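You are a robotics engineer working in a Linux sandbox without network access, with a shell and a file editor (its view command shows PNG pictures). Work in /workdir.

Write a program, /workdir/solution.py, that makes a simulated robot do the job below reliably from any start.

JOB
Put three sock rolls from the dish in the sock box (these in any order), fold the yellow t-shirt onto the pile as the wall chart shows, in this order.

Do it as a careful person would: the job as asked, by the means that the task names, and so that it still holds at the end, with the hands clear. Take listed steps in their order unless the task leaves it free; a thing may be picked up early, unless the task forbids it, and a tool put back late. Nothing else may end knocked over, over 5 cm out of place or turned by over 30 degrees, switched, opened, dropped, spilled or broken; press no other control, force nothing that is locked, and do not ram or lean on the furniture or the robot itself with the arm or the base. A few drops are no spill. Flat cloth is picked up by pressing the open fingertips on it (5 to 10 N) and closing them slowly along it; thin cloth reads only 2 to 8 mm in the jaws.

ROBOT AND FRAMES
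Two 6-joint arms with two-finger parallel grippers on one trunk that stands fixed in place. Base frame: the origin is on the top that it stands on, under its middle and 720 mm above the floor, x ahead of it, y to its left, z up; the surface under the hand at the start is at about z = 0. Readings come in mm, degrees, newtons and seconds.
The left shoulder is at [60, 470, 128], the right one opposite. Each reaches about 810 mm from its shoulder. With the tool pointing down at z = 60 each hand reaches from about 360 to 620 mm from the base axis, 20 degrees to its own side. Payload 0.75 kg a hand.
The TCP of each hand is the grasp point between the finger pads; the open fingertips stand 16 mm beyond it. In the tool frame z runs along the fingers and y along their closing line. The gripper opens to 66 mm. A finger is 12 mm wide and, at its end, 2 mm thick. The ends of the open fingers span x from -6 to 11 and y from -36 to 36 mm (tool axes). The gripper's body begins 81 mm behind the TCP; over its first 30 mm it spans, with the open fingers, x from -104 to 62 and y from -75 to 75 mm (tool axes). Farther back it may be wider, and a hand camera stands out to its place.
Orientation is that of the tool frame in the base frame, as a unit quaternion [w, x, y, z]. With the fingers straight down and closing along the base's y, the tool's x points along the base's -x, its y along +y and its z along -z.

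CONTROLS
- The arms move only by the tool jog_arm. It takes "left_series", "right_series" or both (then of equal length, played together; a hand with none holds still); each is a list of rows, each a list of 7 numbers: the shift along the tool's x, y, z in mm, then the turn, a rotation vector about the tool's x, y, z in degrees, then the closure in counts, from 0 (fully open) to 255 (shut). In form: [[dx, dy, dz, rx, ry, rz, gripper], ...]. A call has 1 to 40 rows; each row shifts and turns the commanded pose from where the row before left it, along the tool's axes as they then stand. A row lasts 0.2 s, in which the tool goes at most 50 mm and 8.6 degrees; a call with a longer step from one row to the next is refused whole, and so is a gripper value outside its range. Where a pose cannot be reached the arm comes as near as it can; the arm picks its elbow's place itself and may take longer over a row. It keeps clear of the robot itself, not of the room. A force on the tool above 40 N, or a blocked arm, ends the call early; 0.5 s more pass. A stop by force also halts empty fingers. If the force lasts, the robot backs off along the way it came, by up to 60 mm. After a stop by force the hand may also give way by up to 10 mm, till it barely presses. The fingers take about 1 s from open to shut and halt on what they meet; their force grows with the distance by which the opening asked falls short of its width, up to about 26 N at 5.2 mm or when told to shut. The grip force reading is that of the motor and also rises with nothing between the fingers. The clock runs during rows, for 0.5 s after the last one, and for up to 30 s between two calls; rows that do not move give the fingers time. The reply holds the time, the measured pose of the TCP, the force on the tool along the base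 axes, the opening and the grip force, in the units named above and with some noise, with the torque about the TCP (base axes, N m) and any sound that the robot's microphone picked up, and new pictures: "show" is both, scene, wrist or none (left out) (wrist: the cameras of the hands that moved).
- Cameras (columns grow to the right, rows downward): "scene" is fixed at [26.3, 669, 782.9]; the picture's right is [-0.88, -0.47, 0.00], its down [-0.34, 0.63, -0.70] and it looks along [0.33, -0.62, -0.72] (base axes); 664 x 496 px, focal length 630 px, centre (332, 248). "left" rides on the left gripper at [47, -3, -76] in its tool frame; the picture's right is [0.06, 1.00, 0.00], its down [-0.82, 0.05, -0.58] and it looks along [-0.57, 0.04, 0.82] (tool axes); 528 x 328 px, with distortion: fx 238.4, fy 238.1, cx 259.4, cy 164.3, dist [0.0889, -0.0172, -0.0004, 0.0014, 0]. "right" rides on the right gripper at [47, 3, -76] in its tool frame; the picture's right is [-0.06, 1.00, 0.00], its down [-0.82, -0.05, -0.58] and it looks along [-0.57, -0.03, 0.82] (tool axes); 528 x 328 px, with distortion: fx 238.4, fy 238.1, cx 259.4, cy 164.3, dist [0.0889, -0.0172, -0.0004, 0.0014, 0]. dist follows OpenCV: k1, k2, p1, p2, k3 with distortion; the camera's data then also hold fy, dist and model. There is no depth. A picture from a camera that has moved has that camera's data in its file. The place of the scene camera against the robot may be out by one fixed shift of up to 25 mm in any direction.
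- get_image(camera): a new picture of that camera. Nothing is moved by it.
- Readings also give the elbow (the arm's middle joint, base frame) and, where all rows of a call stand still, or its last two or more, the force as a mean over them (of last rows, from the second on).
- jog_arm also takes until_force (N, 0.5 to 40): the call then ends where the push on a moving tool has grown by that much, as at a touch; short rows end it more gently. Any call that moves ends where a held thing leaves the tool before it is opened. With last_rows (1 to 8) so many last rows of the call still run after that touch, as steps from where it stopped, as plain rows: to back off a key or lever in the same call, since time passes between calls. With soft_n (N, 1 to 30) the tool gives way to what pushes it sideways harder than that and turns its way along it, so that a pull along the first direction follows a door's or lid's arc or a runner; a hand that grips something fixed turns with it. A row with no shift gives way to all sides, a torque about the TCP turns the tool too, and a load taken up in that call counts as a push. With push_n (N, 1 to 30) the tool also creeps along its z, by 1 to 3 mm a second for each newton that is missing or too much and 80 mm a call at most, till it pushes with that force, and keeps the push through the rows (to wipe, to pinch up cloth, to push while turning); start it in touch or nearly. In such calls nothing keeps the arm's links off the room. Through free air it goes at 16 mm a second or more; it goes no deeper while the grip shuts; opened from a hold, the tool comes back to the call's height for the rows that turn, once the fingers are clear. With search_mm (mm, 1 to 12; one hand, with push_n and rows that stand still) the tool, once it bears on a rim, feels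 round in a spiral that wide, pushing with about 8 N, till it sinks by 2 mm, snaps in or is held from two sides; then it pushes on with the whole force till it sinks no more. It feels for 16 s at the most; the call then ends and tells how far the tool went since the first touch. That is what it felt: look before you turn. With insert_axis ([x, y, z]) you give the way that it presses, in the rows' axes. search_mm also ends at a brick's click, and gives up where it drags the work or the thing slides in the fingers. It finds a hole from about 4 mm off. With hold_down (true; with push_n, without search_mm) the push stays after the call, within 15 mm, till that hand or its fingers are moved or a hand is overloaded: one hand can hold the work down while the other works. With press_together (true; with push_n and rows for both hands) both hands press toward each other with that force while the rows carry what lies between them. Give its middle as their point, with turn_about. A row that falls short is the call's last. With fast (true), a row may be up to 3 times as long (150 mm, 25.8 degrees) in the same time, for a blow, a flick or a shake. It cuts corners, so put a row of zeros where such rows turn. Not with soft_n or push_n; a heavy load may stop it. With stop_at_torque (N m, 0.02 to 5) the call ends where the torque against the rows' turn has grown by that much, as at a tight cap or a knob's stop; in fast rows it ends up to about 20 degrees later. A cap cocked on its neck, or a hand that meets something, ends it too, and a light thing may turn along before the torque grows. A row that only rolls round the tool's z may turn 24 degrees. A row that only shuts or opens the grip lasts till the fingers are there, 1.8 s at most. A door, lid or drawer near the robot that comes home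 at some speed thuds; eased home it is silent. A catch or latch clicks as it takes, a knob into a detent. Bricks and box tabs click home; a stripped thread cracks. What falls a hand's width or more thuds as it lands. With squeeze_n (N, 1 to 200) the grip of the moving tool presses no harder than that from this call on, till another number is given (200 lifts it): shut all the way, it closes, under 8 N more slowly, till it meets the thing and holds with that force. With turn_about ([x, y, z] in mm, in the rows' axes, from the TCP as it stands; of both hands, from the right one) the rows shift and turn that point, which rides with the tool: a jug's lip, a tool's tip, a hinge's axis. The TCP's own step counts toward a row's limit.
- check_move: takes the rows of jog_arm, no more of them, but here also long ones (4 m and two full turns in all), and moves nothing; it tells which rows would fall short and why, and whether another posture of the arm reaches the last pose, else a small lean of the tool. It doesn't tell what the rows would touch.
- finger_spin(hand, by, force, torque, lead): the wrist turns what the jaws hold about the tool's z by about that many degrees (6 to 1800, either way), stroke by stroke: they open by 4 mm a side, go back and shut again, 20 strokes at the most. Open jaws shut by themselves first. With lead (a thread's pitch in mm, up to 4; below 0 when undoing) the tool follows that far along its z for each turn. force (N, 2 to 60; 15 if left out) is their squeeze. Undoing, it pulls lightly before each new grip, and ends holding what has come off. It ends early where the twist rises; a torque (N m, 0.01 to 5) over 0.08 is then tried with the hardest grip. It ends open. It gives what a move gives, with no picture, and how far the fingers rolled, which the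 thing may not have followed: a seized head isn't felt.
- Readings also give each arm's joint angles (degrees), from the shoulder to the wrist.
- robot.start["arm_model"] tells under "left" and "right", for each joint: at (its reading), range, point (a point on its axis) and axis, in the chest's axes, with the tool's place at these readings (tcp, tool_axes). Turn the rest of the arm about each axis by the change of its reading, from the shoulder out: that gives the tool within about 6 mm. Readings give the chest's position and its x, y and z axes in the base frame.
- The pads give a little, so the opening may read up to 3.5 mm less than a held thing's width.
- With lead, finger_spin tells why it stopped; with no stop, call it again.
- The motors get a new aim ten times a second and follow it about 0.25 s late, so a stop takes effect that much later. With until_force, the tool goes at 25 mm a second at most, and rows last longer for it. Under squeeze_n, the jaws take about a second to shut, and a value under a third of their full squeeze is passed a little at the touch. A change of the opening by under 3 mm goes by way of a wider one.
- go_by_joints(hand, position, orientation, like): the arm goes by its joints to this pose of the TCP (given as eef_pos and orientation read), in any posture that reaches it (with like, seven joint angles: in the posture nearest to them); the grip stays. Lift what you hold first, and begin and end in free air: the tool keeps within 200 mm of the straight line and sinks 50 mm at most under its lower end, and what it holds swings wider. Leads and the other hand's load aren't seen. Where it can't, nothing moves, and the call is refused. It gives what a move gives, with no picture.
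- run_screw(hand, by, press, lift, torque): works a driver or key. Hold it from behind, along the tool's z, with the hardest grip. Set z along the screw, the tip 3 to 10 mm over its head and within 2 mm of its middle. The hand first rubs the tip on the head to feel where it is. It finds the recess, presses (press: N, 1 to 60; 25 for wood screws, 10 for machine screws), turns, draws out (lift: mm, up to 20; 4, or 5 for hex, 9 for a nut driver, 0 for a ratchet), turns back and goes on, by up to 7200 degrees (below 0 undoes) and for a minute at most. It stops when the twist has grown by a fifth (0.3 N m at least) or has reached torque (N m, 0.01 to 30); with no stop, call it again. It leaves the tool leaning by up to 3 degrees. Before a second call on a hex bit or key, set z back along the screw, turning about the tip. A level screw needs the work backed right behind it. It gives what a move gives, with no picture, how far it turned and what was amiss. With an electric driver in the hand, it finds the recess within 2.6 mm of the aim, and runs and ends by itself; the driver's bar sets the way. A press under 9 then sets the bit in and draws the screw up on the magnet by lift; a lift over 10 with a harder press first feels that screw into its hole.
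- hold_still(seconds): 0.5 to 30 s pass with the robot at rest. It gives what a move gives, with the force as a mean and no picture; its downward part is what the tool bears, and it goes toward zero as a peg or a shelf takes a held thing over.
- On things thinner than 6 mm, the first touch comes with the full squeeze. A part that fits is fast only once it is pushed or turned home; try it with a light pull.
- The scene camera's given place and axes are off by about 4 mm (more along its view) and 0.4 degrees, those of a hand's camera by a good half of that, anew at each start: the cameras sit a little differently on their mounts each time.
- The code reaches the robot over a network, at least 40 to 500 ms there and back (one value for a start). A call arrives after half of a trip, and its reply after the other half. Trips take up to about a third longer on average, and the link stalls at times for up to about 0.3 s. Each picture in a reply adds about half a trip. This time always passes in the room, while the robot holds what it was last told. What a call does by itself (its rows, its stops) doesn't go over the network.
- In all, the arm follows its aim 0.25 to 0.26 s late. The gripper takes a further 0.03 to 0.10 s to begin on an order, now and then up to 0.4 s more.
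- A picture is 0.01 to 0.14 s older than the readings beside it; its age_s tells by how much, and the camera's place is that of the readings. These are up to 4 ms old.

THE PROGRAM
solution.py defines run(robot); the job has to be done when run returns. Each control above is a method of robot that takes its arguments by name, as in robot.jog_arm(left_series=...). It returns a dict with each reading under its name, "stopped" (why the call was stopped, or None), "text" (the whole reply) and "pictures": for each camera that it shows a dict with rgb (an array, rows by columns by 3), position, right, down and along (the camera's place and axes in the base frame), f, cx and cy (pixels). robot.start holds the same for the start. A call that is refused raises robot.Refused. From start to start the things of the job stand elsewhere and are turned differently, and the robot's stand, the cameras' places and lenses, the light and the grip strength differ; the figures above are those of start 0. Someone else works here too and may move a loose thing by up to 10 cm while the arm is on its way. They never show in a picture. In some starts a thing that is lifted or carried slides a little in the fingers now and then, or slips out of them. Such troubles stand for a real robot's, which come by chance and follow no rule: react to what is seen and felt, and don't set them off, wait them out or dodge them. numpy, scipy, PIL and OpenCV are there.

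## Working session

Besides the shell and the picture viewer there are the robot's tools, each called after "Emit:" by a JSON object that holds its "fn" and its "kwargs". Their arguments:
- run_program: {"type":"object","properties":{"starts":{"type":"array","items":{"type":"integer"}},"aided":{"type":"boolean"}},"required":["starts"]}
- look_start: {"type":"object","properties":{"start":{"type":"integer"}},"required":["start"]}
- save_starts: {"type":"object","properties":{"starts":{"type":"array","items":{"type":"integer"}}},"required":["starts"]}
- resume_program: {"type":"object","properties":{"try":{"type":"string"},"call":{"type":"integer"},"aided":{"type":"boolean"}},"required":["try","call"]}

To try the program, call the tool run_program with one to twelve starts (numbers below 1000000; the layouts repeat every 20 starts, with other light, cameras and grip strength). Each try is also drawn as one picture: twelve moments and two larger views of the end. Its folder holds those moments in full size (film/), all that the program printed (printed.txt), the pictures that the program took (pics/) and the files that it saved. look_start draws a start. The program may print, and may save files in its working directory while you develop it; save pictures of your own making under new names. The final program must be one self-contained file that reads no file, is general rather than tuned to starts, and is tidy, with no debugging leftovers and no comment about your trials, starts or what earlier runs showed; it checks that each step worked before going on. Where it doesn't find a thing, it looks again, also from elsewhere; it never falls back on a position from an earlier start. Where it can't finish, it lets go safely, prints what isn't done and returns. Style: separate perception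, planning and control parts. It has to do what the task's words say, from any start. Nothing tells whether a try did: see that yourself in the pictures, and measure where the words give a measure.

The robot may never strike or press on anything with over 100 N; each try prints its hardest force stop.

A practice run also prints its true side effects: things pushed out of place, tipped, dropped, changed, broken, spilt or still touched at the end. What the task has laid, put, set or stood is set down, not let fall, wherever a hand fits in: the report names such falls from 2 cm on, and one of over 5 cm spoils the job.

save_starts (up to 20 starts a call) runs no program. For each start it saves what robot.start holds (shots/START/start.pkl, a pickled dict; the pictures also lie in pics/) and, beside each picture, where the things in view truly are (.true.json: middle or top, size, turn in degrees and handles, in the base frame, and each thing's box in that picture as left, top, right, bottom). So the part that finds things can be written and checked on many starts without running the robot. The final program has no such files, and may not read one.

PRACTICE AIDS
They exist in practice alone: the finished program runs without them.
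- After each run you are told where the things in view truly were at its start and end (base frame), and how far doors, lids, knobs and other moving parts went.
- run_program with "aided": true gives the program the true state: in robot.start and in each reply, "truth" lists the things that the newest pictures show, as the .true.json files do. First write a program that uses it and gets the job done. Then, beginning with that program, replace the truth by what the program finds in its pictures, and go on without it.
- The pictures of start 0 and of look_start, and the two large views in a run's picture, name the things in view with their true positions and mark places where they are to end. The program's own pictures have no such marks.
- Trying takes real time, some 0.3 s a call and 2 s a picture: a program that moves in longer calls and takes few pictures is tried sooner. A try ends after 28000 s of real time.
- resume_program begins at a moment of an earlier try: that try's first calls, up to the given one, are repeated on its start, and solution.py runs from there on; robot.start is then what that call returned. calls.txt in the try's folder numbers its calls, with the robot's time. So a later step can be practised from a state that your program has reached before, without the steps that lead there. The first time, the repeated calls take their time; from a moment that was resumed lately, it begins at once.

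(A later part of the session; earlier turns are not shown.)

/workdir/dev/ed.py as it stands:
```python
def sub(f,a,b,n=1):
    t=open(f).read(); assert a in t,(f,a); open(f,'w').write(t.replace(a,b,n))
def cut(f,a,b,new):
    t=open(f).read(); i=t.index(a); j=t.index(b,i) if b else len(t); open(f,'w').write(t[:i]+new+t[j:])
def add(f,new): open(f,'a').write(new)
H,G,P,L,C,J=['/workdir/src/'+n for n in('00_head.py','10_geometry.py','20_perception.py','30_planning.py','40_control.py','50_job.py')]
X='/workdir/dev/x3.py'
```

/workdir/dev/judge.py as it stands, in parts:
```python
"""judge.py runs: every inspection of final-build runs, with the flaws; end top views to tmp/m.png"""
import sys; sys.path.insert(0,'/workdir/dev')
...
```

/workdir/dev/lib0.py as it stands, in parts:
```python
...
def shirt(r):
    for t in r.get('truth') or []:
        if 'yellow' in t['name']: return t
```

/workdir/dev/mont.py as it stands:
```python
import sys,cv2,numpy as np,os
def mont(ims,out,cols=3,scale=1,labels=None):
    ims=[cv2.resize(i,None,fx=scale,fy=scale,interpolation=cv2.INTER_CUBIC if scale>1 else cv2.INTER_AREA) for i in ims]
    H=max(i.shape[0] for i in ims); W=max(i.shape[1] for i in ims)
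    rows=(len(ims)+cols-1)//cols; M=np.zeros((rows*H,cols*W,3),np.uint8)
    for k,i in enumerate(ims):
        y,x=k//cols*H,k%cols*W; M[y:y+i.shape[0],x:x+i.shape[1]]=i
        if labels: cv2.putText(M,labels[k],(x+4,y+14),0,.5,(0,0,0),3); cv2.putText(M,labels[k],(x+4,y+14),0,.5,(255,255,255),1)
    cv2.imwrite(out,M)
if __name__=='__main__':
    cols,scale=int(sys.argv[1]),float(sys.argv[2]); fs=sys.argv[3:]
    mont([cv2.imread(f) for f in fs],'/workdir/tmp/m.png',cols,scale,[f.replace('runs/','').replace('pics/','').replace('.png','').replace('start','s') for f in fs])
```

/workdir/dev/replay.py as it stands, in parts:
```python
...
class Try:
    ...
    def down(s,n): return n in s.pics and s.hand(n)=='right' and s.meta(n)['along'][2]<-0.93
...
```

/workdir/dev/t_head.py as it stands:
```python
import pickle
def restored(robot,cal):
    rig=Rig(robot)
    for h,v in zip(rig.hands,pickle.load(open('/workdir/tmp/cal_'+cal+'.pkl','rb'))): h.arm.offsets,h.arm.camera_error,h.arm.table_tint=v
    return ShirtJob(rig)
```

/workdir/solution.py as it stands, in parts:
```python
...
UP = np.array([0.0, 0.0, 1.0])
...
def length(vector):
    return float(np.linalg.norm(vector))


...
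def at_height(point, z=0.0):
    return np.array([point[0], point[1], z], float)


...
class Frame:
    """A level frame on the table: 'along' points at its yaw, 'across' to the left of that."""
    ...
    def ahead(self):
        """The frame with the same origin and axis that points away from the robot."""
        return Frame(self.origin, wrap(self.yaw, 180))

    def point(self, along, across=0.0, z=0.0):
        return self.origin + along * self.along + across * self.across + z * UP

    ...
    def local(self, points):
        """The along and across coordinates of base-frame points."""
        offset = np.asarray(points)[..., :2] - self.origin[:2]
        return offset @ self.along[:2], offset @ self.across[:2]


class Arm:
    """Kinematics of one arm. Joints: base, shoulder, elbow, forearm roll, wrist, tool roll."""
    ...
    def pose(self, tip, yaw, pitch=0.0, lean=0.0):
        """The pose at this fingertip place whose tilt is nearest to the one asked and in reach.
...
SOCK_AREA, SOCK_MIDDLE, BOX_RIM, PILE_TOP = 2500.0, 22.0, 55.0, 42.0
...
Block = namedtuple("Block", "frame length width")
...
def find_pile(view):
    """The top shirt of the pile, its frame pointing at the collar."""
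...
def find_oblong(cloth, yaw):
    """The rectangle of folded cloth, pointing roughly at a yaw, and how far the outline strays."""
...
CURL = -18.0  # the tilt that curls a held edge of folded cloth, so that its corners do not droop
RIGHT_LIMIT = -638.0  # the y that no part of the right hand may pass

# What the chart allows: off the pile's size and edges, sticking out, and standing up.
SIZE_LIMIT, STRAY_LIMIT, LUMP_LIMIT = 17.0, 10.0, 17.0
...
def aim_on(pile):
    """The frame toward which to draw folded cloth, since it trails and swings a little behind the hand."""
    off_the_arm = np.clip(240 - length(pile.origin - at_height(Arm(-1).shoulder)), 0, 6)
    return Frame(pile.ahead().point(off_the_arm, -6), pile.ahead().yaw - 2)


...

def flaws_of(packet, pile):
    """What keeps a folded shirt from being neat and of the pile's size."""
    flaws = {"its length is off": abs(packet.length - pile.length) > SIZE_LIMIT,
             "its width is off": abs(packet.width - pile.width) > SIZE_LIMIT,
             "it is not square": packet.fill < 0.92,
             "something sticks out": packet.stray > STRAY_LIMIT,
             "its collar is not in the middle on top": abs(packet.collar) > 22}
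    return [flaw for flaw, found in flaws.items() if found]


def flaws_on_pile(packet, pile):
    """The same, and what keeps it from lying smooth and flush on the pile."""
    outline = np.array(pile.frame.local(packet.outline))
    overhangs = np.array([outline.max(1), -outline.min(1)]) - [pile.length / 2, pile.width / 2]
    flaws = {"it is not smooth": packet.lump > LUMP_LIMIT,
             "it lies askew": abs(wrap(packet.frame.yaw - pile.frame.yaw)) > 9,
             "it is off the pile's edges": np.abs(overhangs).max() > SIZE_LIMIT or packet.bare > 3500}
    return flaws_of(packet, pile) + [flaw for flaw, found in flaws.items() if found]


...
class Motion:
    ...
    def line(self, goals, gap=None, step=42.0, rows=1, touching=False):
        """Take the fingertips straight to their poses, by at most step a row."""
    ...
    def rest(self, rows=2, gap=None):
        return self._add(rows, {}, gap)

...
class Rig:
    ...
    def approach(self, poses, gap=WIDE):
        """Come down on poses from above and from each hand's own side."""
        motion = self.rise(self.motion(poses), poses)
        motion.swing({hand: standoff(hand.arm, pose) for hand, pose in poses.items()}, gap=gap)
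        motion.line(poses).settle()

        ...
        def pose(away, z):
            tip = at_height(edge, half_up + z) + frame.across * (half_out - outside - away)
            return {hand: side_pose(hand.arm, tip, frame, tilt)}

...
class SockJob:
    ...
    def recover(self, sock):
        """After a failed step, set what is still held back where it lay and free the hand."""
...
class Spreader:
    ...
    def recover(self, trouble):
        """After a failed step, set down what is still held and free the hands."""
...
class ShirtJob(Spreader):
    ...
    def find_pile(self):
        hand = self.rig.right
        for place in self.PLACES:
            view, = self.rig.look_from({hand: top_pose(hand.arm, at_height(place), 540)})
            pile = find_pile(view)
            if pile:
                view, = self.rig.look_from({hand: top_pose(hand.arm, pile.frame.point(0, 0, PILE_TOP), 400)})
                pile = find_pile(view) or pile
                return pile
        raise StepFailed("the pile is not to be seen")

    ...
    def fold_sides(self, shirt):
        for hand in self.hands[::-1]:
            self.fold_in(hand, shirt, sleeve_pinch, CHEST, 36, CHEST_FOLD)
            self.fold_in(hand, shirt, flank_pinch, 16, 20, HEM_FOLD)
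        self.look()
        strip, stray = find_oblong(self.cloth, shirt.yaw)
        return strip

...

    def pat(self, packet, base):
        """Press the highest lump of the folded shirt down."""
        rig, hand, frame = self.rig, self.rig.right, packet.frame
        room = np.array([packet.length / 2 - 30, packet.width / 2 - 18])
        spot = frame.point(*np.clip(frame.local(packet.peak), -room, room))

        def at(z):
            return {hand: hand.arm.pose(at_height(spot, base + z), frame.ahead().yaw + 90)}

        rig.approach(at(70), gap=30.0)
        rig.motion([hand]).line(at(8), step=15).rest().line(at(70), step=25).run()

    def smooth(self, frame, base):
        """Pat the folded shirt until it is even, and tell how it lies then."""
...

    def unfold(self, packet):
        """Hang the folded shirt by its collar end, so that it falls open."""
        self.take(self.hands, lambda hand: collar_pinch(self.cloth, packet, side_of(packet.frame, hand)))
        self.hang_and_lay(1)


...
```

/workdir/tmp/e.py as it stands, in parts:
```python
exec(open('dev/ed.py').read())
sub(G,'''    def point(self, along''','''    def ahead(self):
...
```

```bash
cd /workdir && cp tmp/final_v10.py solution.py && sed -n 1286,1442p solution.py; grep -n "trouble" solution.py; grep -n "smooth(\|\.pat(" solution.py; python3 -m pyflakes solution.py 2>&1 | head; cat dev/unused.py
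```

```text
        for _ in range(12):
            sock = None
            try:
                self.look()
                if len(self.stored()) >= SOCKS_WANTED:
                    return
                if not self.loose():
                    print(f"No sock roll is left outside, but only {len(self.stored())} show in the box.")
                    return
                sock = min(self.loose(), key=lambda sock: sock.origin[1])
                sock = self.pick(sock)
                self.put()
            except StepFailed:
                self.recover(sock)
        raise StepFailed("a sock roll is still outside the box" if self.box else "the box is not to be seen")

    def recover(self, sock):
        """After a failed step, set what is still held back where it lay and free the hand."""
        rig, hand = self.rig, self.hand
        with suppress(StepFailed):
            if sock and hand.holds:
                rig.approach(self.above(sock.origin, sock.yaw, SOCK_CARRY_Z), gap=0.0)
                rig.motion([hand]).line(self.above(sock.origin, sock.yaw, SOCK_GRIP_Z), step=18).run()
        with suppress(StepFailed):
            if hand.tip[2] < 2 * SOCK_CARRY_Z:
                rig.let_go({hand: np.zeros(3)}, gap=max(50.0, hand.gap))

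    def above(self, point, yaw, z, back=0.0):
        yaw = self.hand.arm.easy_yaw(point, yaw)
        return {self.hand: self.hand.arm.pose(at_height(point, z) - back * direction(yaw), yaw)}

    def pick(self, sock):
        rig, hand, target = self.rig, self.hand, self.box.frame.point(0, 0, 30)
        post = viewing_pose(self.watcher.arm, target, 600, self.watcher.arm.azimuth(target), 5)
        rig.motion([self.watcher]).swing({self.watcher: post}).run()
        rig.approach(self.above(sock.origin, sock.yaw, SOCK_CARRY_Z, 18))
        for _ in range(3):
            expected = sock.origin
            sock = min(find_socks(rig.look(hand)), key=lambda s: length(s.origin - expected), default=None)
            if sock is None or is_inside(self.box, sock.origin):
                raise StepFailed("the sock roll is no longer there")
            if length(sock.origin - expected) < 15:
                break
            rig.motion([hand]).line(self.above(sock.origin, sock.yaw, SOCK_CARRY_Z, 18)).rest(1).run()
        motion = rig.motion([hand]).line(self.above(sock.origin, sock.yaw, 55), gap=58.0)
        motion.line(self.above(sock.origin, sock.yaw, SOCK_GRIP_Z), step=15).rest(1).run()
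        rig.motion([hand]).rest(1, gap=0.0).rest(5).run(squeeze_n=SOCK_SQUEEZE)
        rig.motion([hand]).line(self.above(sock.origin, sock.yaw, SOCK_CARRY_Z), step=25).run()
        if hand.width < 12:
            raise StepFailed("no sock roll in the hand")
        return sock

    def put(self):
        rig, hand, stored = self.rig, self.hand, self.stored()
        for _ in range(3):
            slot, yaw = free_slot(self.box, stored), self.box.frame.yaw + 90
            rig.motion([hand]).line(self.above(slot, yaw, SOCK_CARRY_Z), step=30).rest(1).run()
            box = find_box(rig.look(self.watcher))
            if box is None or not has_moved(self.box, box):
                break
            moved = Frame(box.frame.origin, self.box.frame.yaw + wrap(box.frame.yaw - self.box.frame.yaw, 180))
            stored = [Frame(moved.point(*self.box.frame.local(sock.origin)), 0) for sock in stored]
            self.box = self.box._replace(frame=moved)
        rig.motion([hand]).line(self.above(slot, yaw, SOCK_GRIP_Z), step=18).rest(1).run()
        rig.let_go({hand: np.zeros(3)}, gap=min(WIDE, hand.width + 14))


class Spreader:
    """Takes hold of the shirt wherever it lies, and spreads it."""

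    def __init__(self, rig):
        self.rig, self.hands = rig, rig.hands
        self.cloth, self.clutter = None, Clutter()
        self.heap_span = WIDEST_SPAN  # how far to stretch two holds on a heap

    def look(self):
        for _ in range(3):
            views = self.rig.look_from(self.rig.postures(OVERVIEW))
            caught = [hand for hand, view in zip(self.hands, views[::-1]) if hangs_under(view, hand.tip)]
            if not caught:
                break
            self.lay_alone(caught[0])
        self.cloth = find_cloth(views) or find_cloth(self.rig.look_from(self.rig.postures(ACROSS_THE_TABLE)))
        if self.cloth is None:
            raise StepFailed("the shirt is not to be seen")
        self.clutter.update(views, self.cloth)

    def take(self, hands, plan, hover=70.0):
        """Pinch the cloth where the plan says, which is asked again after a look from close by."""
        def checked_plan(hand):
            pinch = kept_clear(plan(hand), self.clutter)
            if pinch is None:
                raise StepFailed("there is no room to take hold of the shirt")
            return pinch

        rig, pinches = self.rig, {hand: checked_plan(hand) for hand in hands}
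        rig.make_room_for(hands)
        rig.approach({hand: pinch_pose(hand.arm, pinch, hover) for hand, pinch in pinches.items()})
        for attempt in range(3):
            for hand in hands:
                self.cloth = refine_cloth(self.cloth, rig.look(hand))
                pinch = checked_plan(hand)
                if length(pinch.edge - pinches[hand].edge) > 90:
                    raise StepFailed("the shirt has moved")
                pinches[hand] = pinch._replace(depth=pinch.depth + 6 * attempt, gap=pinch.gap + 8 * attempt)
            rig.pinch({hand: pinch_pose(hand.arm, pinches[hand], 0) for hand in hands}, pinches[hands[0]].gap,
                      {hand: -pinches[hand].outward * pinches[hand].gap * 0.4 for hand in hands})
            lifted = {hand: Pose(at_height(hand.aim.tip, 14), hand.aim.axes) for hand in hands}
            rig.motion(hands).line(lifted).run(keep_hold=False)
            hands = [hand for hand in hands if not hand.holds]
            if not hands:
                return pinches
            raised = {hand: pinch_pose(hand.arm, pinches[hand], hover) for hand in hands}
            rig.motion(hands).rest(2, gap=15.0).line(raised).rest(3, gap=WIDE).settle()
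        raise StepFailed("the cloth could not be pinched")

    def take_tips(self, tips):
        self.take(list(tips), lambda hand: tip_pinch(hand.arm, self.cloth, tips[hand]), hover=130.0)

    def lifted(self):
        """A motion that begins by lifting what both hands hold."""
        return self.rig.motion(self.hands).line(
            {hand: hand.arm.pose(at_height(hand.aim.tip, 80), *hand.attitude) for hand in self.hands})

    def hang_and_lay(self, way, least_span=0.0):
        """Lift the cloth with both hands, stretch it, and lay it out a way along x."""
        rig, hands, motion = self.rig, self.hands, self.lifted()
        x, y = np.clip((rig.left.tip[0] + rig.right.tip[0]) / 2, 280, 400), middle_line(self.clutter)
        first = min(rig.span, WIDEST_SPAN)
        span = max(first, least_span)
        motion.line(pair_poses(hands, (x, y, 300), first, 40)).line(pair_poses(hands, (x, y, 490), first, 60))
        motion.line(pair_poses(hands, (x, y, 490), span, 60), step=12)
        for x, z, pitch in laying_path(way):
            motion.line(pair_poses(hands, (x, y, z), span, pitch))
        motion.run()
        rig.let_go({hand: np.array([11.0 * way, 0, 0]) for hand in hands})

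    def lay_by_hem(self, hem):
        pinches = self.take(self.hands, lambda hand: hem_pinch(self.cloth, hem, side_of(hem, hand)))
        self.hang_and_lay(-1, length(np.subtract(*(pinch.edge for pinch in pinches.values()))) + 6)

    def lay_by_points(self, points, way):
        """Hang the cloth by two points and lay it out, if they can be held."""
        tips = holds_near(self.hands, self.cloth, self.clutter, points)
        if tips:
            self.take_tips(tips)
            self.hang_and_lay(way)
        return bool(tips)

    def open_heap(self, whim):
        tips = holds_on_heap(self.hands, self.cloth, self.clutter, whim)
        if tips is None:
            return self.fetch()
        self.take_tips(tips)
        span, self.heap_span = self.heap_span, SAFE_SPAN
        return self.hang_and_lay(1, span)

1494:    def recover(self, trouble):
1529:            except StepFailed as trouble:
1530:                self.recover(trouble)
1568:            except StepFailed as trouble:
1569:                flaws = [str(trouble)]
1570:                self.recover(trouble)
1753:    except StepFailed as trouble:
1754:        print(f"Not done: {'; '.join(undone)} ({trouble}).")
1587:        packet = self.smooth(pile.frame, PILE_TOP)
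1728:    def smooth(self, frame, base):
1734:            self.pat(packet, base)
python3.13: No module named pyflakes
import ast,re,collections
t=open('/workdir/solution.py').read(); T=ast.parse(t); names=set()
for n in ast.walk(T):
    if isinstance(n,(ast.FunctionDef,ast.ClassDef)): names.add(n.name)
    if isinstance(n,ast.Name) and isinstance(n.ctx,ast.Store): names.add(n.id)
    if isinstance(n,ast.alias): names.add(n.asname or n.name)
    if isinstance(n,ast.arg): names.add(n.arg)
c=collections.Counter(re.findall(r'\w+',t)); print('unused',[n for n in names if c[n]<2])
```

```bash
cd /workdir && cp tmp/final_v10.py tmp/final_v11.py && python3 - <<'E'
exec(open('dev/ed.py').read()); F='/workdir/tmp/final_v11.py'
sub(F,'''RIGHT_LIMIT = -638.0  # the y that no part of the right hand may pass
''','''RIGHT_LIMIT = -638.0  # the y that no part of the right hand may pass
FOOT, FOOT_RADIUS = at_height(Arm(-1).shoulder), 117.0  # where the right arm stands on the table
''')
sub(F,'''    off_the_arm = np.clip(240 - length(pile.origin - at_height(Arm(-1).shoulder)), 0, 6)
    return Frame(pile.ahead().point(off_the_arm, -6), pile.ahead().yaw - 2)''','''    off_the_foot = np.clip(240 - length(pile.origin - FOOT), 0, 6)
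    return Frame(pile.ahead().point(off_the_foot, -6), pile.ahead().yaw - 2)''')
sub(F,'''def flaws_of(packet, pile):''','''def gap_to_foot(packet):
    return np.linalg.norm(packet.outline - FOOT, axis=1).min() - FOOT_RADIUS


def flaws_of(packet, pile):''')
sub(F,'''             "it lies askew": abs''','''             "it touches the arm's foot": gap_to_foot(packet) < 0,
             "it lies askew": abs''')
sub(F,'''    """The same, and what keeps it from lying smooth and flush on the pile."""''','''    """The same, and what keeps it from lying smooth, free and flush on the pile."""''')
sub(F,'def recover(self, trouble):','def recover(self):')
sub(F,'''            except StepFailed as trouble:
                self.recover(trouble)''','''            except StepFailed:
                self.recover()''')
sub(F,'self.recover(trouble)','self.recover()')
sub(F,'''                pile = find_pile(view) or pile
                return pile''','''                return find_pile(view) or pile''')
sub(F,'''        strip, stray = find_oblong(self.cloth, shirt.yaw)
        return strip''','''        return find_oblong(self.cloth, shirt.yaw)[0]''')
sub(F,'packet = self.smooth(pile.frame, PILE_TOP)','packet = self.tidy(pile.frame)')
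cut(F,'    def pat(self, packet, base):','    def unfold(self, packet):','''    def pat(self, packet):
        """Press the highest lump of the stacked shirt down."""
        rig, hand, frame = self.rig, self.rig.right, packet.frame
        room = np.array([packet.length / 2 - 30, packet.width / 2 - 18])
        spot = frame.point(*np.clip(frame.local(packet.peak), -room, room))

        def at(z):
            return {hand: hand.arm.pose(at_height(spot, PILE_TOP + z), frame.ahead().yaw + 90)}

        rig.approach(at(70), gap=30.0)
        rig.motion([hand]).line(at(8), step=15).rest().line(at(70), step=25).run()

    def stroke_off_foot(self, packet):
        """Stroke the near edge of the stacked shirt away from the arm's foot."""
        rig, hand, frame = self.rig, self.rig.right, packet.frame.ahead()
        (along, across), room = frame.local(FOOT), packet.width / 2 - 45
        edge = frame.point(along + FOOT_RADIUS, np.clip(across, -room, room), PILE_TOP)

        def at(inset, z):
            return {hand: hand.arm.pose(edge + inset * frame.along + z * UP, frame.yaw)}

        rig.approach(at(21, 70), gap=50.0)
        motion = rig.motion([hand]).line(at(21, 6), step=15).rest()
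        motion.line(at(41, 6), step=3).rest().line(at(41, 70), step=25).run()

    def tidy(self, frame):
        """Pat the stacked shirt even, stroke it clear of the arm, and tell how it lies then."""
        packet = self.inspect(frame, PILE_TOP)
        for _ in range(4):
            if packet.lump <= 10:
                break
            self.pat(packet)
            packet = self.inspect(frame, PILE_TOP)
        for _ in range(3):
            if gap_to_foot(packet) > 2.5:
                break
            self.stroke_off_foot(packet)
            packet = self.inspect(frame, PILE_TOP)
        return packet

''')
E
diff tmp/final_v10.py tmp/final_v11.py | grep -c '^[<>]'; awk 'length>118' tmp/final_v11.py
cat > dev/t3.py <<'E'
def report(p,tag):
    print(tag,f'L{p.length:.0f} W{p.width:.0f} fill{p.fill:.2f} stray{p.stray:.1f} lump{p.lump:.0f}',p.frame.origin.round(),round(p.frame.yaw,1),'gap',round(gap_to_foot(p),1),flaws_on_pile(p,PILE))
PILE=Block(Frame((284,-436),-1),224,190)
def run(robot):
    job=restored(robot,CAL); i=job.inspect
    def inspect(*a):
        p=i(*a); report(p,'seen'); return p
    job.inspect=inspect
    job.tidy(PILE.frame)
E
(cat tmp/final_v11.py dev/t_head.py dev/t3.py; echo "CAL='041s2742'") > solution.py; tail -3 runs/033_start1962/calls.txt
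```

```text
62
163 317.1 s jog_arm
164 317.3 s get_image
165 317.9 s get_image
```

Emit:
{"fn": "resume_program", "kwargs": {"try": "041_start2742", "call": 192}}

```text
start 2742: the program ran to its end; ended at 385 s after 14 calls; force stops 0; side effects: none; picture: runs/046_start2742/film.png
truly, at the start (base frame, mm): sock roll middle [430.0, 243.0, 22.0], turned -92.0 degrees; sock box top [285.0, 340.0, 4.0], turned -90.0 degrees; sock roll middle [442.0, 314.0, 22.0], turned -99.0 degrees; sock roll middle [454.0, 385.0, 22.0], turned -106.0 degrees; small yellow t-shirt middle [282.0, -69.0, 32.0], its own corners (two of the hem, then the upper outer ends) [[361.0, -65.0, 1.0], [289.0, -73.0, 1.0], [233.0, 29.0, 1.0], [337.0, -146.0, 1.0]], the middle of its top edge [198.0, -47.0, 5.0], 20% lying open; folded pink t-shirt middle [282.0, -434.0, 31.0], turned -93.0 degrees; folded blue t-shirt middle [287.0, -448.0, 10.0], turned -97.0 degrees; sock box middle [285.0, 340.0, 28.0], turned -90.0 degrees; dish middle [442.0, 314.0, 8.0], turned -99.0 degrees
truly, at the end (base frame, mm): sock roll middle [280.0, 283.0, 22.0], turned -89.0 degrees; sock box top [285.0, 340.0, 4.0], turned -90.0 degrees; sock roll middle [280.0, 339.0, 22.0], turned -90.0 degrees; sock roll middle [279.0, 392.0, 22.0], turned -90.0 degrees; small yellow t-shirt middle [277.0, -432.0, 54.0], its own corners (two of the hem, then the upper outer ends) [[340.0, -406.0, 47.0], [339.0, -450.0, 54.0], [297.0, -499.0, 54.0], [303.0, -411.0, 57.0]], the middle of its top edge [390.0, -439.0, 43.0], 29% lying open; folded pink t-shirt middle [282.0, -434.0, 31.0], turned -93.0 degrees; folded blue t-shirt middle [287.0, -448.0, 10.0], turned -97.0 degrees
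seen L217 W187 fill0.98 stray4.7 lump9 [ 286. -432.    0.] -5.7 gap -1.0 ["it touches the arm's foot"]
seen L216 W188 fill0.97 stray4.1 lump12 [ 290. -433.    0.] -2.8 gap 5.0 []
```

```bash
cd /workdir && cp tmp/final_v11.py solution.py && python3 -c "import solution" && python3 dev/unused.py && wc -l solution.py && grep -n "pickle\|open(\|print(" solution.py
```

```text
unused []
1776 solution.py
1299:                    print(f"No sock roll is left outside, but only {len(self.stored())} show in the box.")
1776:        print(f"Not done: {'; '.join(undone)} ({trouble}).")
```

Emit:
{"fn": "run_program", "kwargs": {"starts": [2942,2962,2982,3011,3035,3040,3063,3086,3109,3133,3156,3177]}}

```text
start 2942: the program ran to its end; ended at 459 s after 209 calls; force stops 0; side effects: none; picture: runs/047_start2942/film.png
truly, at the start (base frame, mm): sock roll middle [430.0, 243.0, 22.0], turned -92.0 degrees; sock box top [285.0, 340.0, 4.0], turned -90.0 degrees; sock roll middle [442.0, 314.0, 22.0], turned -99.0 degrees; sock roll middle [454.0, 385.0, 22.0], turned -106.0 degrees; small yellow t-shirt middle [282.0, -69.0, 32.0], its own corners (two of the hem, then the upper outer ends) [[361.0, -65.0, 1.0], [289.0, -73.0, 1.0], [233.0, 29.0, 1.0], [337.0, -146.0, 1.0]], the middle of its top edge [198.0, -47.0, 5.0], 20% lying open; sock box middle [285.0, 340.0, 28.0], turned -90.0 degrees; folded pink t-shirt middle [282.0, -434.0, 31.0], turned -93.0 degrees; folded blue t-shirt middle [287.0, -448.0, 10.0], turned -97.0 degrees; dish middle [442.0, 314.0, 8.0], turned -99.0 degrees
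truly, at the end (base frame, mm): sock roll middle [279.0, 284.0, 22.0], turned -90.0 degrees; sock box top [285.0, 340.0, 4.0], turned -90.0 degrees; sock roll middle [280.0, 340.0, 22.0], turned -90.0 degrees; sock roll middle [280.0, 394.0, 22.0], turned -90.0 degrees; small yellow t-shirt middle [279.0, -434.0, 53.0], its own corners (two of the hem, then the upper outer ends) [[355.0, -392.0, 48.0], [345.0, -480.0, 52.0], [258.0, -496.0, 56.0], [328.0, -421.0, 46.0]], the middle of its top edge [397.0, -443.0, 44.0], 31% lying open; folded pink t-shirt middle [282.0, -434.0, 31.0], turned -93.0 degrees; folded blue t-shirt middle [287.0, -448.0, 10.0], turned -97.0 degrees

start 2962: the program ran to its end; ended at 453 s after 194 calls; force stops 0; side effects: none; picture: runs/047_start2962/film.png
truly, at the start (base frame, mm): sock roll middle [430.0, 243.0, 22.0], turned -92.0 degrees; sock box top [285.0, 340.0, 4.0], turned -90.0 degrees; sock roll middle [442.0, 314.0, 22.0], turned -99.0 degrees; sock roll middle [454.0, 385.0, 22.0], turned -106.0 degrees; small yellow t-shirt middle [282.0, -69.0, 32.0], its own corners (two of the hem, then the upper outer ends) [[361.0, -65.0, 1.0], [289.0, -73.0, 1.0], [233.0, 29.0, 1.0], [337.0, -146.0, 1.0]], the middle of its top edge [198.0, -47.0, 5.0], 20% lying open; folded pink t-shirt middle [282.0, -434.0, 31.0], turned -93.0 degrees; folded blue t-shirt middle [287.0, -448.0, 10.0], turned -97.0 degrees; sock box middle [285.0, 340.0, 28.0], turned -90.0 degrees; dish middle [442.0, 314.0, 8.0], turned -99.0 degrees
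truly, at the end (base frame, mm): sock roll middle [279.0, 287.0, 22.0], turned -90.0 degrees; sock box top [285.0, 340.0, 4.0], turned -90.0 degrees; sock roll middle [281.0, 343.0, 22.0], turned -89.0 degrees; sock roll middle [279.0, 396.0, 22.0], turned -90.0 degrees; small yellow t-shirt middle [275.0, -432.0, 54.0], its own corners (two of the hem, then the upper outer ends) [[342.0, -392.0, 52.0], [327.0, -454.0, 50.0], [325.0, -480.0, 58.0], [282.0, -393.0, 50.0]], the middle of its top edge [390.0, -423.0, 43.0], 29% lying open; folded pink t-shirt middle [282.0, -434.0, 31.0], turned -93.0 degrees; folded blue t-shirt middle [287.0, -448.0, 10.0], turned -97.0 degrees

start 2982: the program ran to its end; ended at 409 s after 191 calls; force stops 0; side effects: none; picture: runs/047_start2982/film.png
truly, at the start (base frame, mm): sock roll middle [430.0, 243.0, 22.0], turned -92.0 degrees; sock box top [285.0, 340.0, 4.0], turned -90.0 degrees; sock roll middle [442.0, 314.0, 22.0], turned -99.0 degrees; sock roll middle [454.0, 385.0, 22.0], turned -106.0 degrees; small yellow t-shirt middle [282.0, -69.0, 32.0], its own corners (two of the hem, then the upper outer ends) [[361.0, -65.0, 1.0], [289.0, -73.0, 1.0], [233.0, 29.0, 1.0], [337.0, -146.0, 1.0]], the middle of its top edge [198.0, -47.0, 5.0], 20% lying open; folded pink t-shirt middle [282.0, -434.0, 31.0], turned -93.0 degrees; sock box middle [285.0, 340.0, 28.0], turned -90.0 degrees; folded blue t-shirt middle [287.0, -448.0, 10.0], turned -97.0 degrees; dish middle [442.0, 314.0, 8.0], turned -99.0 degrees
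truly, at the end (base frame, mm): sock roll middle [281.0, 287.0, 22.0], turned -89.0 degrees; sock box top [285.0, 340.0, 4.0], turned -90.0 degrees; sock roll middle [280.0, 342.0, 22.0], turned -90.0 degrees; sock roll middle [281.0, 396.0, 22.0], turned -90.0 degrees; small yellow t-shirt middle [274.0, -429.0, 54.0], its own corners (two of the hem, then the upper outer ends) [[353.0, -400.0, 52.0], [334.0, -473.0, 51.0], [308.0, -481.0, 56.0], [269.0, -361.0, 59.0]], the middle of its top edge [396.0, -429.0, 43.0], 30% lying open; folded pink t-shirt middle [282.0, -434.0, 31.0], turned -93.0 degrees; folded blue t-shirt middle [287.0, -448.0, 10.0], turned -97.0 degrees

start 3011: the program ran to its end; ended at 635 s after 267 calls; force stops 0; side effects: none; picture: runs/047_start3011/film.png
truly, at the start (base frame, mm): sock roll middle [429.0, 328.0, 22.0], turned -93.0 degrees; sock box top [285.0, 333.0, 4.0], turned -88.0 degrees; sock roll middle [425.0, 257.0, 22.0], turned -86.0 degrees; sock roll middle [432.0, 400.0, 22.0], turned -100.0 degrees; small yellow t-shirt middle [288.0, -51.0, 32.0], its own corners (two of the hem, then the upper outer ends) [[209.0, -55.0, 1.0], [281.0, -47.0, 1.0], [337.0, -149.0, 1.0], [233.0, 26.0, 1.0]], the middle of its top edge [372.0, -73.0, 5.0], 21% lying open; folded pink t-shirt middle [301.0, -461.0, 31.0], turned -76.0 degrees; folded blue t-shirt middle [314.0, -460.0, 10.0], turned -79.0 degrees; sock box middle [285.0, 333.0, 28.0], turned -88.0 degrees; dish middle [429.0, 328.0, 8.0], turned -93.0 degrees
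truly, at the end (base frame, mm): sock roll middle [282.0, 277.0, 22.0], turned -88.0 degrees; sock box top [286.0, 333.0, 4.0], turned -88.0 degrees; sock roll middle [281.0, 330.0, 22.0], turned -88.0 degrees; sock roll middle [281.0, 388.0, 22.0], turned -88.0 degrees; small yellow t-shirt middle [294.0, -464.0, 54.0], its own corners (two of the hem, then the upper outer ends) [[351.0, -421.0, 53.0], [344.0, -468.0, 53.0], [350.0, -505.0, 55.0], [357.0, -470.0, 70.0]], the middle of its top edge [402.0, -438.0, 43.0], 29% lying open; folded pink t-shirt middle [301.0, -461.0, 31.0], turned -76.0 degrees; folded blue t-shirt middle [314.0, -460.0, 10.0], turned -79.0 degrees

start 3035: the program ran to its end; ended at 405 s after 207 calls; force stops 0; side effects: none; picture: runs/047_start3035/film.png
truly, at the start (base frame, mm): sock roll middle [452.0, 256.0, 22.0], turned -85.0 degrees; sock box top [284.0, 330.0, 4.0], turned -97.0 degrees; sock roll middle [457.0, 400.0, 22.0], turned -99.0 degrees; sock roll middle [454.0, 328.0, 22.0], turned -92.0 degrees; small yellow t-shirt middle [282.0, -69.0, 32.0], its own corners (two of the hem, then the upper outer ends) [[361.0, -65.0, 1.0], [289.0, -73.0, 1.0], [233.0, 29.0, 1.0], [337.0, -146.0, 1.0]], the middle of its top edge [198.0, -47.0, 5.0], 20% lying open; folded pink t-shirt middle [295.0, -441.0, 31.0], turned -68.0 degrees; folded blue t-shirt middle [308.0, -444.0, 10.0], turned -70.0 degrees; sock box middle [284.0, 330.0, 28.0], turned -97.0 degrees; dish middle [454.0, 328.0, 8.0], turned -92.0 degrees
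truly, at the end (base frame, mm): sock roll middle [274.0, 276.0, 22.0], turned -96.0 degrees; sock box top [284.0, 330.0, 4.0], turned -97.0 degrees; sock roll middle [281.0, 330.0, 22.0], turned -96.0 degrees; sock roll middle [287.0, 383.0, 22.0], turned -96.0 degrees; small yellow t-shirt middle [292.0, -444.0, 54.0], its own corners (two of the hem, then the upper outer ends) [[336.0, -387.0, 56.0], [345.0, -444.0, 53.0], [365.0, -523.0, 58.0], [305.0, -410.0, 58.0]], the middle of its top edge [401.0, -392.0, 42.0], 30% lying open; folded pink t-shirt middle [295.0, -441.0, 31.0], turned -68.0 degrees; folded blue t-shirt middle [308.0, -444.0, 10.0], turned -70.0 degrees

start 3040: the program ran to its end; ended at 999 s after 442 calls; force stops 0; side effects: none; picture: runs/047_start3040/film.png
truly, at the start (base frame, mm): sock roll middle [462.0, 398.0, 22.0], turned -106.0 degrees; sock box top [284.0, 294.0, 4.0], turned -88.0 degrees; sock roll middle [439.0, 255.0, 22.0], turned -92.0 degrees; sock roll middle [451.0, 327.0, 22.0], turned -99.0 degrees; small yellow t-shirt middle [288.0, -51.0, 32.0], its own corners (two of the hem, then the upper outer ends) [[209.0, -55.0, 1.0], [281.0, -47.0, 1.0], [337.0, -149.0, 1.0], [233.0, 26.0, 1.0]], the middle of its top edge [372.0, -73.0, 5.0], 21% lying open; folded pink t-shirt middle [382.0, -460.0, 31.0], turned -102.0 degrees; folded blue t-shirt middle [389.0, -473.0, 10.0], turned -105.0 degrees; sock box middle [284.0, 294.0, 28.0], turned -88.0 degrees; dish middle [451.0, 327.0, 8.0], turned -99.0 degrees
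truly, at the end (base frame, mm): sock roll middle [281.0, 238.0, 22.0], turned -88.0 degrees; sock box top [284.0, 294.0, 4.0], turned -88.0 degrees; sock roll middle [278.0, 290.0, 22.0], turned -88.0 degrees; sock roll middle [280.0, 348.0, 22.0], turned -88.0 degrees; small yellow t-shirt middle [370.0, -459.0, 52.0], its own corners (two of the hem, then the upper outer ends) [[447.0, -410.0, 49.0], [419.0, -504.0, 50.0], [399.0, -535.0, 51.0], [389.0, -495.0, 59.0]], the middle of its top edge [486.0, -484.0, 46.0], 31% lying open; folded pink t-shirt middle [382.0, -461.0, 31.0], turned -102.0 degrees; folded blue t-shirt middle [389.0, -473.0, 10.0], turned -105.0 degrees

start 3063: the program ran to its end; ended at 1537 s after 600 calls; force stops 0; side effects: none; picture: runs/047_start3063/film.png
truly, at the start (base frame, mm): sock roll middle [466.0, 246.0, 22.0], turned -82.0 degrees; sock box top [277.0, 336.0, 4.0], turned -96.0 degrees; sock roll middle [463.0, 390.0, 22.0], turned -96.0 degrees; sock roll middle [464.0, 318.0, 22.0], turned -89.0 degrees; small yellow t-shirt middle [288.0, -51.0, 32.0], its own corners (two of the hem, then the upper outer ends) [[209.0, -55.0, 1.0], [281.0, -47.0, 1.0], [337.0, -149.0, 1.0], [233.0, 26.0, 1.0]], the middle of its top edge [372.0, -73.0, 5.0], 21% lying open; folded pink t-shirt middle [420.0, -439.0, 31.0], turned -95.0 degrees; folded blue t-shirt middle [430.0, -453.0, 10.0], turned -98.0 degrees; sock box middle [277.0, 336.0, 28.0], turned -96.0 degrees; dish middle [464.0, 318.0, 8.0], turned -89.0 degrees
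truly, at the end (base frame, mm): sock roll middle [267.0, 280.0, 22.0], turned -95.0 degrees; sock box top [277.0, 336.0, 4.0], turned -96.0 degrees; sock roll middle [272.0, 336.0, 22.0], turned -96.0 degrees; sock roll middle [277.0, 390.0, 22.0], turned -96.0 degrees; small yellow t-shirt middle [409.0, -437.0, 55.0], its own corners (two of the hem, then the upper outer ends) [[477.0, -403.0, 48.0], [473.0, -465.0, 52.0], [432.0, -516.0, 51.0], [433.0, -402.0, 55.0]], the middle of its top edge [519.0, -454.0, 47.0], 29% lying open; folded pink t-shirt middle [420.0, -439.0, 31.0], turned -95.0 degrees; folded blue t-shirt middle [430.0, -453.0, 10.0], turned -98.0 degrees

start 3086: the program ran to its end; ended at 2259 s after 982 calls; force stops 0; side effects: none; picture: runs/047_start3086/film.png
truly, at the start (base frame, mm): sock roll middle [442.0, 262.0, 22.0], turned -93.0 degrees; sock box top [285.0, 340.0, 4.0], turned -90.0 degrees; sock roll middle [454.0, 333.0, 22.0], turned -100.0 degrees; sock roll middle [467.0, 404.0, 22.0], turned -107.0 degrees; small yellow t-shirt middle [288.0, -51.0, 32.0], its own corners (two of the hem, then the upper outer ends) [[209.0, -55.0, 1.0], [281.0, -47.0, 1.0], [337.0, -149.0, 1.0], [233.0, 26.0, 1.0]], the middle of its top edge [372.0, -73.0, 5.0], 21% lying open; folded pink t-shirt middle [431.0, -452.0, 31.0], turned -83.0 degrees; folded blue t-shirt middle [444.0, -454.0, 10.0], turned -85.0 degrees; sock box middle [285.0, 340.0, 28.0], turned -90.0 degrees; dish middle [454.0, 333.0, 8.0], turned -100.0 degrees
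truly, at the end (base frame, mm): sock roll middle [279.0, 281.0, 22.0], turned -90.0 degrees; sock box top [285.0, 340.0, 4.0], turned -90.0 degrees; sock roll middle [280.0, 334.0, 22.0], turned -90.0 degrees; sock roll middle [280.0, 392.0, 22.0], turned -90.0 degrees; small yellow t-shirt middle [415.0, -450.0, 55.0], its own corners (two of the hem, then the upper outer ends) [[480.0, -412.0, 52.0], [460.0, -448.0, 57.0], [464.0, -502.0, 61.0], [478.0, -371.0, 53.0]], the middle of its top edge [526.0, -428.0, 43.0], 28% lying open; folded pink t-shirt middle [431.0, -452.0, 31.0], turned -83.0 degrees; folded blue t-shirt middle [444.0, -454.0, 10.0], turned -85.0 degrees
Not done: folding the t-shirt onto the pile (something sticks out).

start 3109: the program ran to its end; ended at 1631 s after 717 calls; force stops 0; side effects: none; picture: runs/047_start3109/film.png
truly, at the start (base frame, mm): sock roll middle [467.0, 389.0, 22.0], turned -105.0 degrees; sock box top [280.0, 319.0, 4.0], turned -86.0 degrees; sock roll middle [449.0, 247.0, 22.0], turned -91.0 degrees; sock roll middle [458.0, 318.0, 22.0], turned -98.0 degrees; small yellow t-shirt middle [288.0, -51.0, 32.0], its own corners (two of the hem, then the upper outer ends) [[209.0, -55.0, 1.0], [281.0, -47.0, 1.0], [337.0, -149.0, 1.0], [233.0, 26.0, 1.0]], the middle of its top edge [372.0, -73.0, 5.0], 21% lying open; folded pink t-shirt middle [383.0, -457.0, 31.0], turned -106.0 degrees; folded blue t-shirt middle [390.0, -468.0, 10.0], turned -108.0 degrees; sock box middle [280.0, 319.0, 28.0], turned -86.0 degrees; dish middle [458.0, 318.0, 8.0], turned -98.0 degrees
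truly, at the end (base frame, mm): sock roll middle [282.0, 264.0, 22.0], turned -86.0 degrees; sock box top [280.0, 319.0, 4.0], turned -86.0 degrees; sock roll middle [278.0, 320.0, 22.0], turned -86.0 degrees; sock roll middle [273.0, 372.0, 22.0], turned -86.0 degrees; small yellow t-shirt middle [369.0, -455.0, 56.0], its own corners (two of the hem, then the upper outer ends) [[458.0, -434.0, 47.0], [422.0, -497.0, 54.0], [356.0, -524.0, 59.0], [437.0, -447.0, 49.0]], the middle of its top edge [476.0, -484.0, 43.0], 28% lying open; folded pink t-shirt middle [383.0, -457.0, 31.0], turned -106.0 degrees; folded blue t-shirt middle [390.0, -468.0, 10.0], turned -108.0 degrees

start 3133: the program ran to its end; ended at 365 s after 194 calls; force stops 0; side effects: none; picture: runs/047_start3133/film.png
truly, at the start (base frame, mm): sock roll middle [430.0, 248.0, 22.0], turned -84.0 degrees; sock box top [284.0, 287.0, 4.0], turned -88.0 degrees; sock roll middle [431.0, 320.0, 22.0], turned -91.0 degrees; sock roll middle [432.0, 392.0, 22.0], turned -98.0 degrees; small yellow t-shirt middle [282.0, -69.0, 32.0], its own corners (two of the hem, then the upper outer ends) [[361.0, -65.0, 1.0], [289.0, -73.0, 1.0], [233.0, 29.0, 1.0], [337.0, -146.0, 1.0]], the middle of its top edge [198.0, -47.0, 5.0], 20% lying open; folded pink t-shirt middle [432.0, -445.0, 31.0], turned -89.0 degrees; folded blue t-shirt middle [443.0, -453.0, 10.0], turned -92.0 degrees; sock box middle [284.0, 287.0, 28.0], turned -88.0 degrees; dish middle [431.0, 320.0, 8.0], turned -91.0 degrees
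truly, at the end (base frame, mm): sock roll middle [279.0, 232.0, 22.0], turned -89.0 degrees; sock box top [284.0, 287.0, 4.0], turned -88.0 degrees; sock roll middle [279.0, 286.0, 22.0], turned -89.0 degrees; sock roll middle [280.0, 343.0, 22.0], turned -89.0 degrees; small yellow t-shirt middle [421.0, -448.0, 55.0], its own corners (two of the hem, then the upper outer ends) [[474.0, -416.0, 53.0], [478.0, -469.0, 51.0], [458.0, -514.0, 56.0], [415.0, -384.0, 51.0]], the middle of its top edge [532.0, -431.0, 43.0], 28% lying open; folded pink t-shirt middle [432.0, -445.0, 31.0], turned -89.0 degrees; folded blue t-shirt middle [443.0, -453.0, 10.0], turned -92.0 degrees

start 3156: the program ran to its end; ended at 589 s after 255 calls; force stops 0; side effects: none; picture: runs/047_start3156/film.png
truly, at the start (base frame, mm): sock roll middle [443.0, 257.0, 22.0], turned -87.0 degrees; sock box top [279.0, 288.0, 4.0], turned -79.0 degrees; sock roll middle [448.0, 329.0, 22.0], turned -94.0 degrees; sock roll middle [452.0, 401.0, 22.0], turned -101.0 degrees; small yellow t-shirt middle [288.0, -51.0, 32.0], its own corners (two of the hem, then the upper outer ends) [[209.0, -55.0, 1.0], [281.0, -47.0, 1.0], [337.0, -149.0, 1.0], [233.0, 26.0, 1.0]], the middle of its top edge [372.0, -73.0, 5.0], 21% lying open; folded pink t-shirt middle [387.0, -443.0, 31.0], turned -80.0 degrees; folded blue t-shirt middle [400.0, -442.0, 10.0], turned -82.0 degrees; sock box middle [279.0, 288.0, 28.0], turned -79.0 degrees; dish middle [448.0, 329.0, 8.0], turned -94.0 degrees
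truly, at the end (base frame, mm): sock roll middle [283.0, 230.0, 22.0], turned -79.0 degrees; sock box top [279.0, 288.0, 4.0], turned -79.0 degrees; sock roll middle [273.0, 286.0, 22.0], turned -80.0 degrees; sock roll middle [264.0, 338.0, 22.0], turned -80.0 degrees; small yellow t-shirt middle [374.0, -446.0, 55.0], its own corners (two of the hem, then the upper outer ends) [[444.0, -410.0, 49.0], [439.0, -456.0, 53.0], [413.0, -492.0, 51.0], [381.0, -401.0, 55.0]], the middle of its top edge [477.0, -423.0, 43.0], 27% lying open; folded pink t-shirt middle [387.0, -443.0, 31.0], turned -80.0 degrees; folded blue t-shirt middle [400.0, -442.0, 10.0], turned -82.0 degrees

start 3177: the program ran to its end; ended at 359 s after 186 calls; force stops 0; side effects: none; picture: runs/047_start3177/film.png
truly, at the start (base frame, mm): sock roll middle [446.0, 257.0, 22.0], turned -89.0 degrees; sock box top [273.0, 311.0, 4.0], turned -99.0 degrees; sock roll middle [453.0, 329.0, 22.0], turned -96.0 degrees; sock roll middle [461.0, 400.0, 22.0], turned -103.0 degrees; small yellow t-shirt middle [282.0, -69.0, 32.0], its own corners (two of the hem, then the upper outer ends) [[361.0, -65.0, 1.0], [289.0, -73.0, 1.0], [233.0, 29.0, 1.0], [337.0, -146.0, 1.0]], the middle of its top edge [198.0, -47.0, 5.0], 20% lying open; folded pink t-shirt middle [410.0, -452.0, 31.0], turned -105.0 degrees; folded blue t-shirt middle [417.0, -463.0, 10.0], turned -108.0 degrees; sock box middle [273.0, 311.0, 28.0], turned -99.0 degrees; dish middle [453.0, 329.0, 8.0], turned -96.0 degrees
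truly, at the end (base frame, mm): sock roll middle [261.0, 256.0, 22.0], turned -99.0 degrees; sock box top [273.0, 311.0, 4.0], turned -99.0 degrees; sock roll middle [270.0, 310.0, 22.0], turned -99.0 degrees; sock roll middle [279.0, 363.0, 22.0], turned -99.0 degrees; small yellow t-shirt middle [399.0, -443.0, 57.0], its own corners (two of the hem, then the upper outer ends) [[476.0, -445.0, 56.0], [463.0, -476.0, 57.0], [381.0, -503.0, 52.0], [438.0, -380.0, 59.0]], the middle of its top edge [507.0, -470.0, 43.0], 28% lying open; folded pink t-shirt middle [410.0, -452.0, 31.0], turned -105.0 degrees; folded blue t-shirt middle [417.0, -463.0, 10.0], turned -108.0 degrees
```

```bash
cd /workdir && cmp solution.py tmp/final_v11.py && echo same
sed 's#tmp/m.png#tmp/ma.png#' dev/judge.py > dev/judge_a.py; sed 's#tmp/m.png#tmp/mb.png#' dev/judge.py > dev/judge_b.py
left=$(( $(date -d '20:39' +%s) - $(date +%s) )); echo left $left; T=$(( left>330 ? 150 : (left>150 ? 50 : 5) ))
export SOL=/workdir/tmp/final_v11.py OMP_NUM_THREADS=1
timeout $T python3 dev/judge_a.py '047_start30*' > tmp/ja.txt & timeout $T python3 dev/judge_b.py '047_start[23][19]*' > tmp/jb.txt; wait; cat tmp/ja.txt tmp/jb.txt
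```

```text
same
left -587
```

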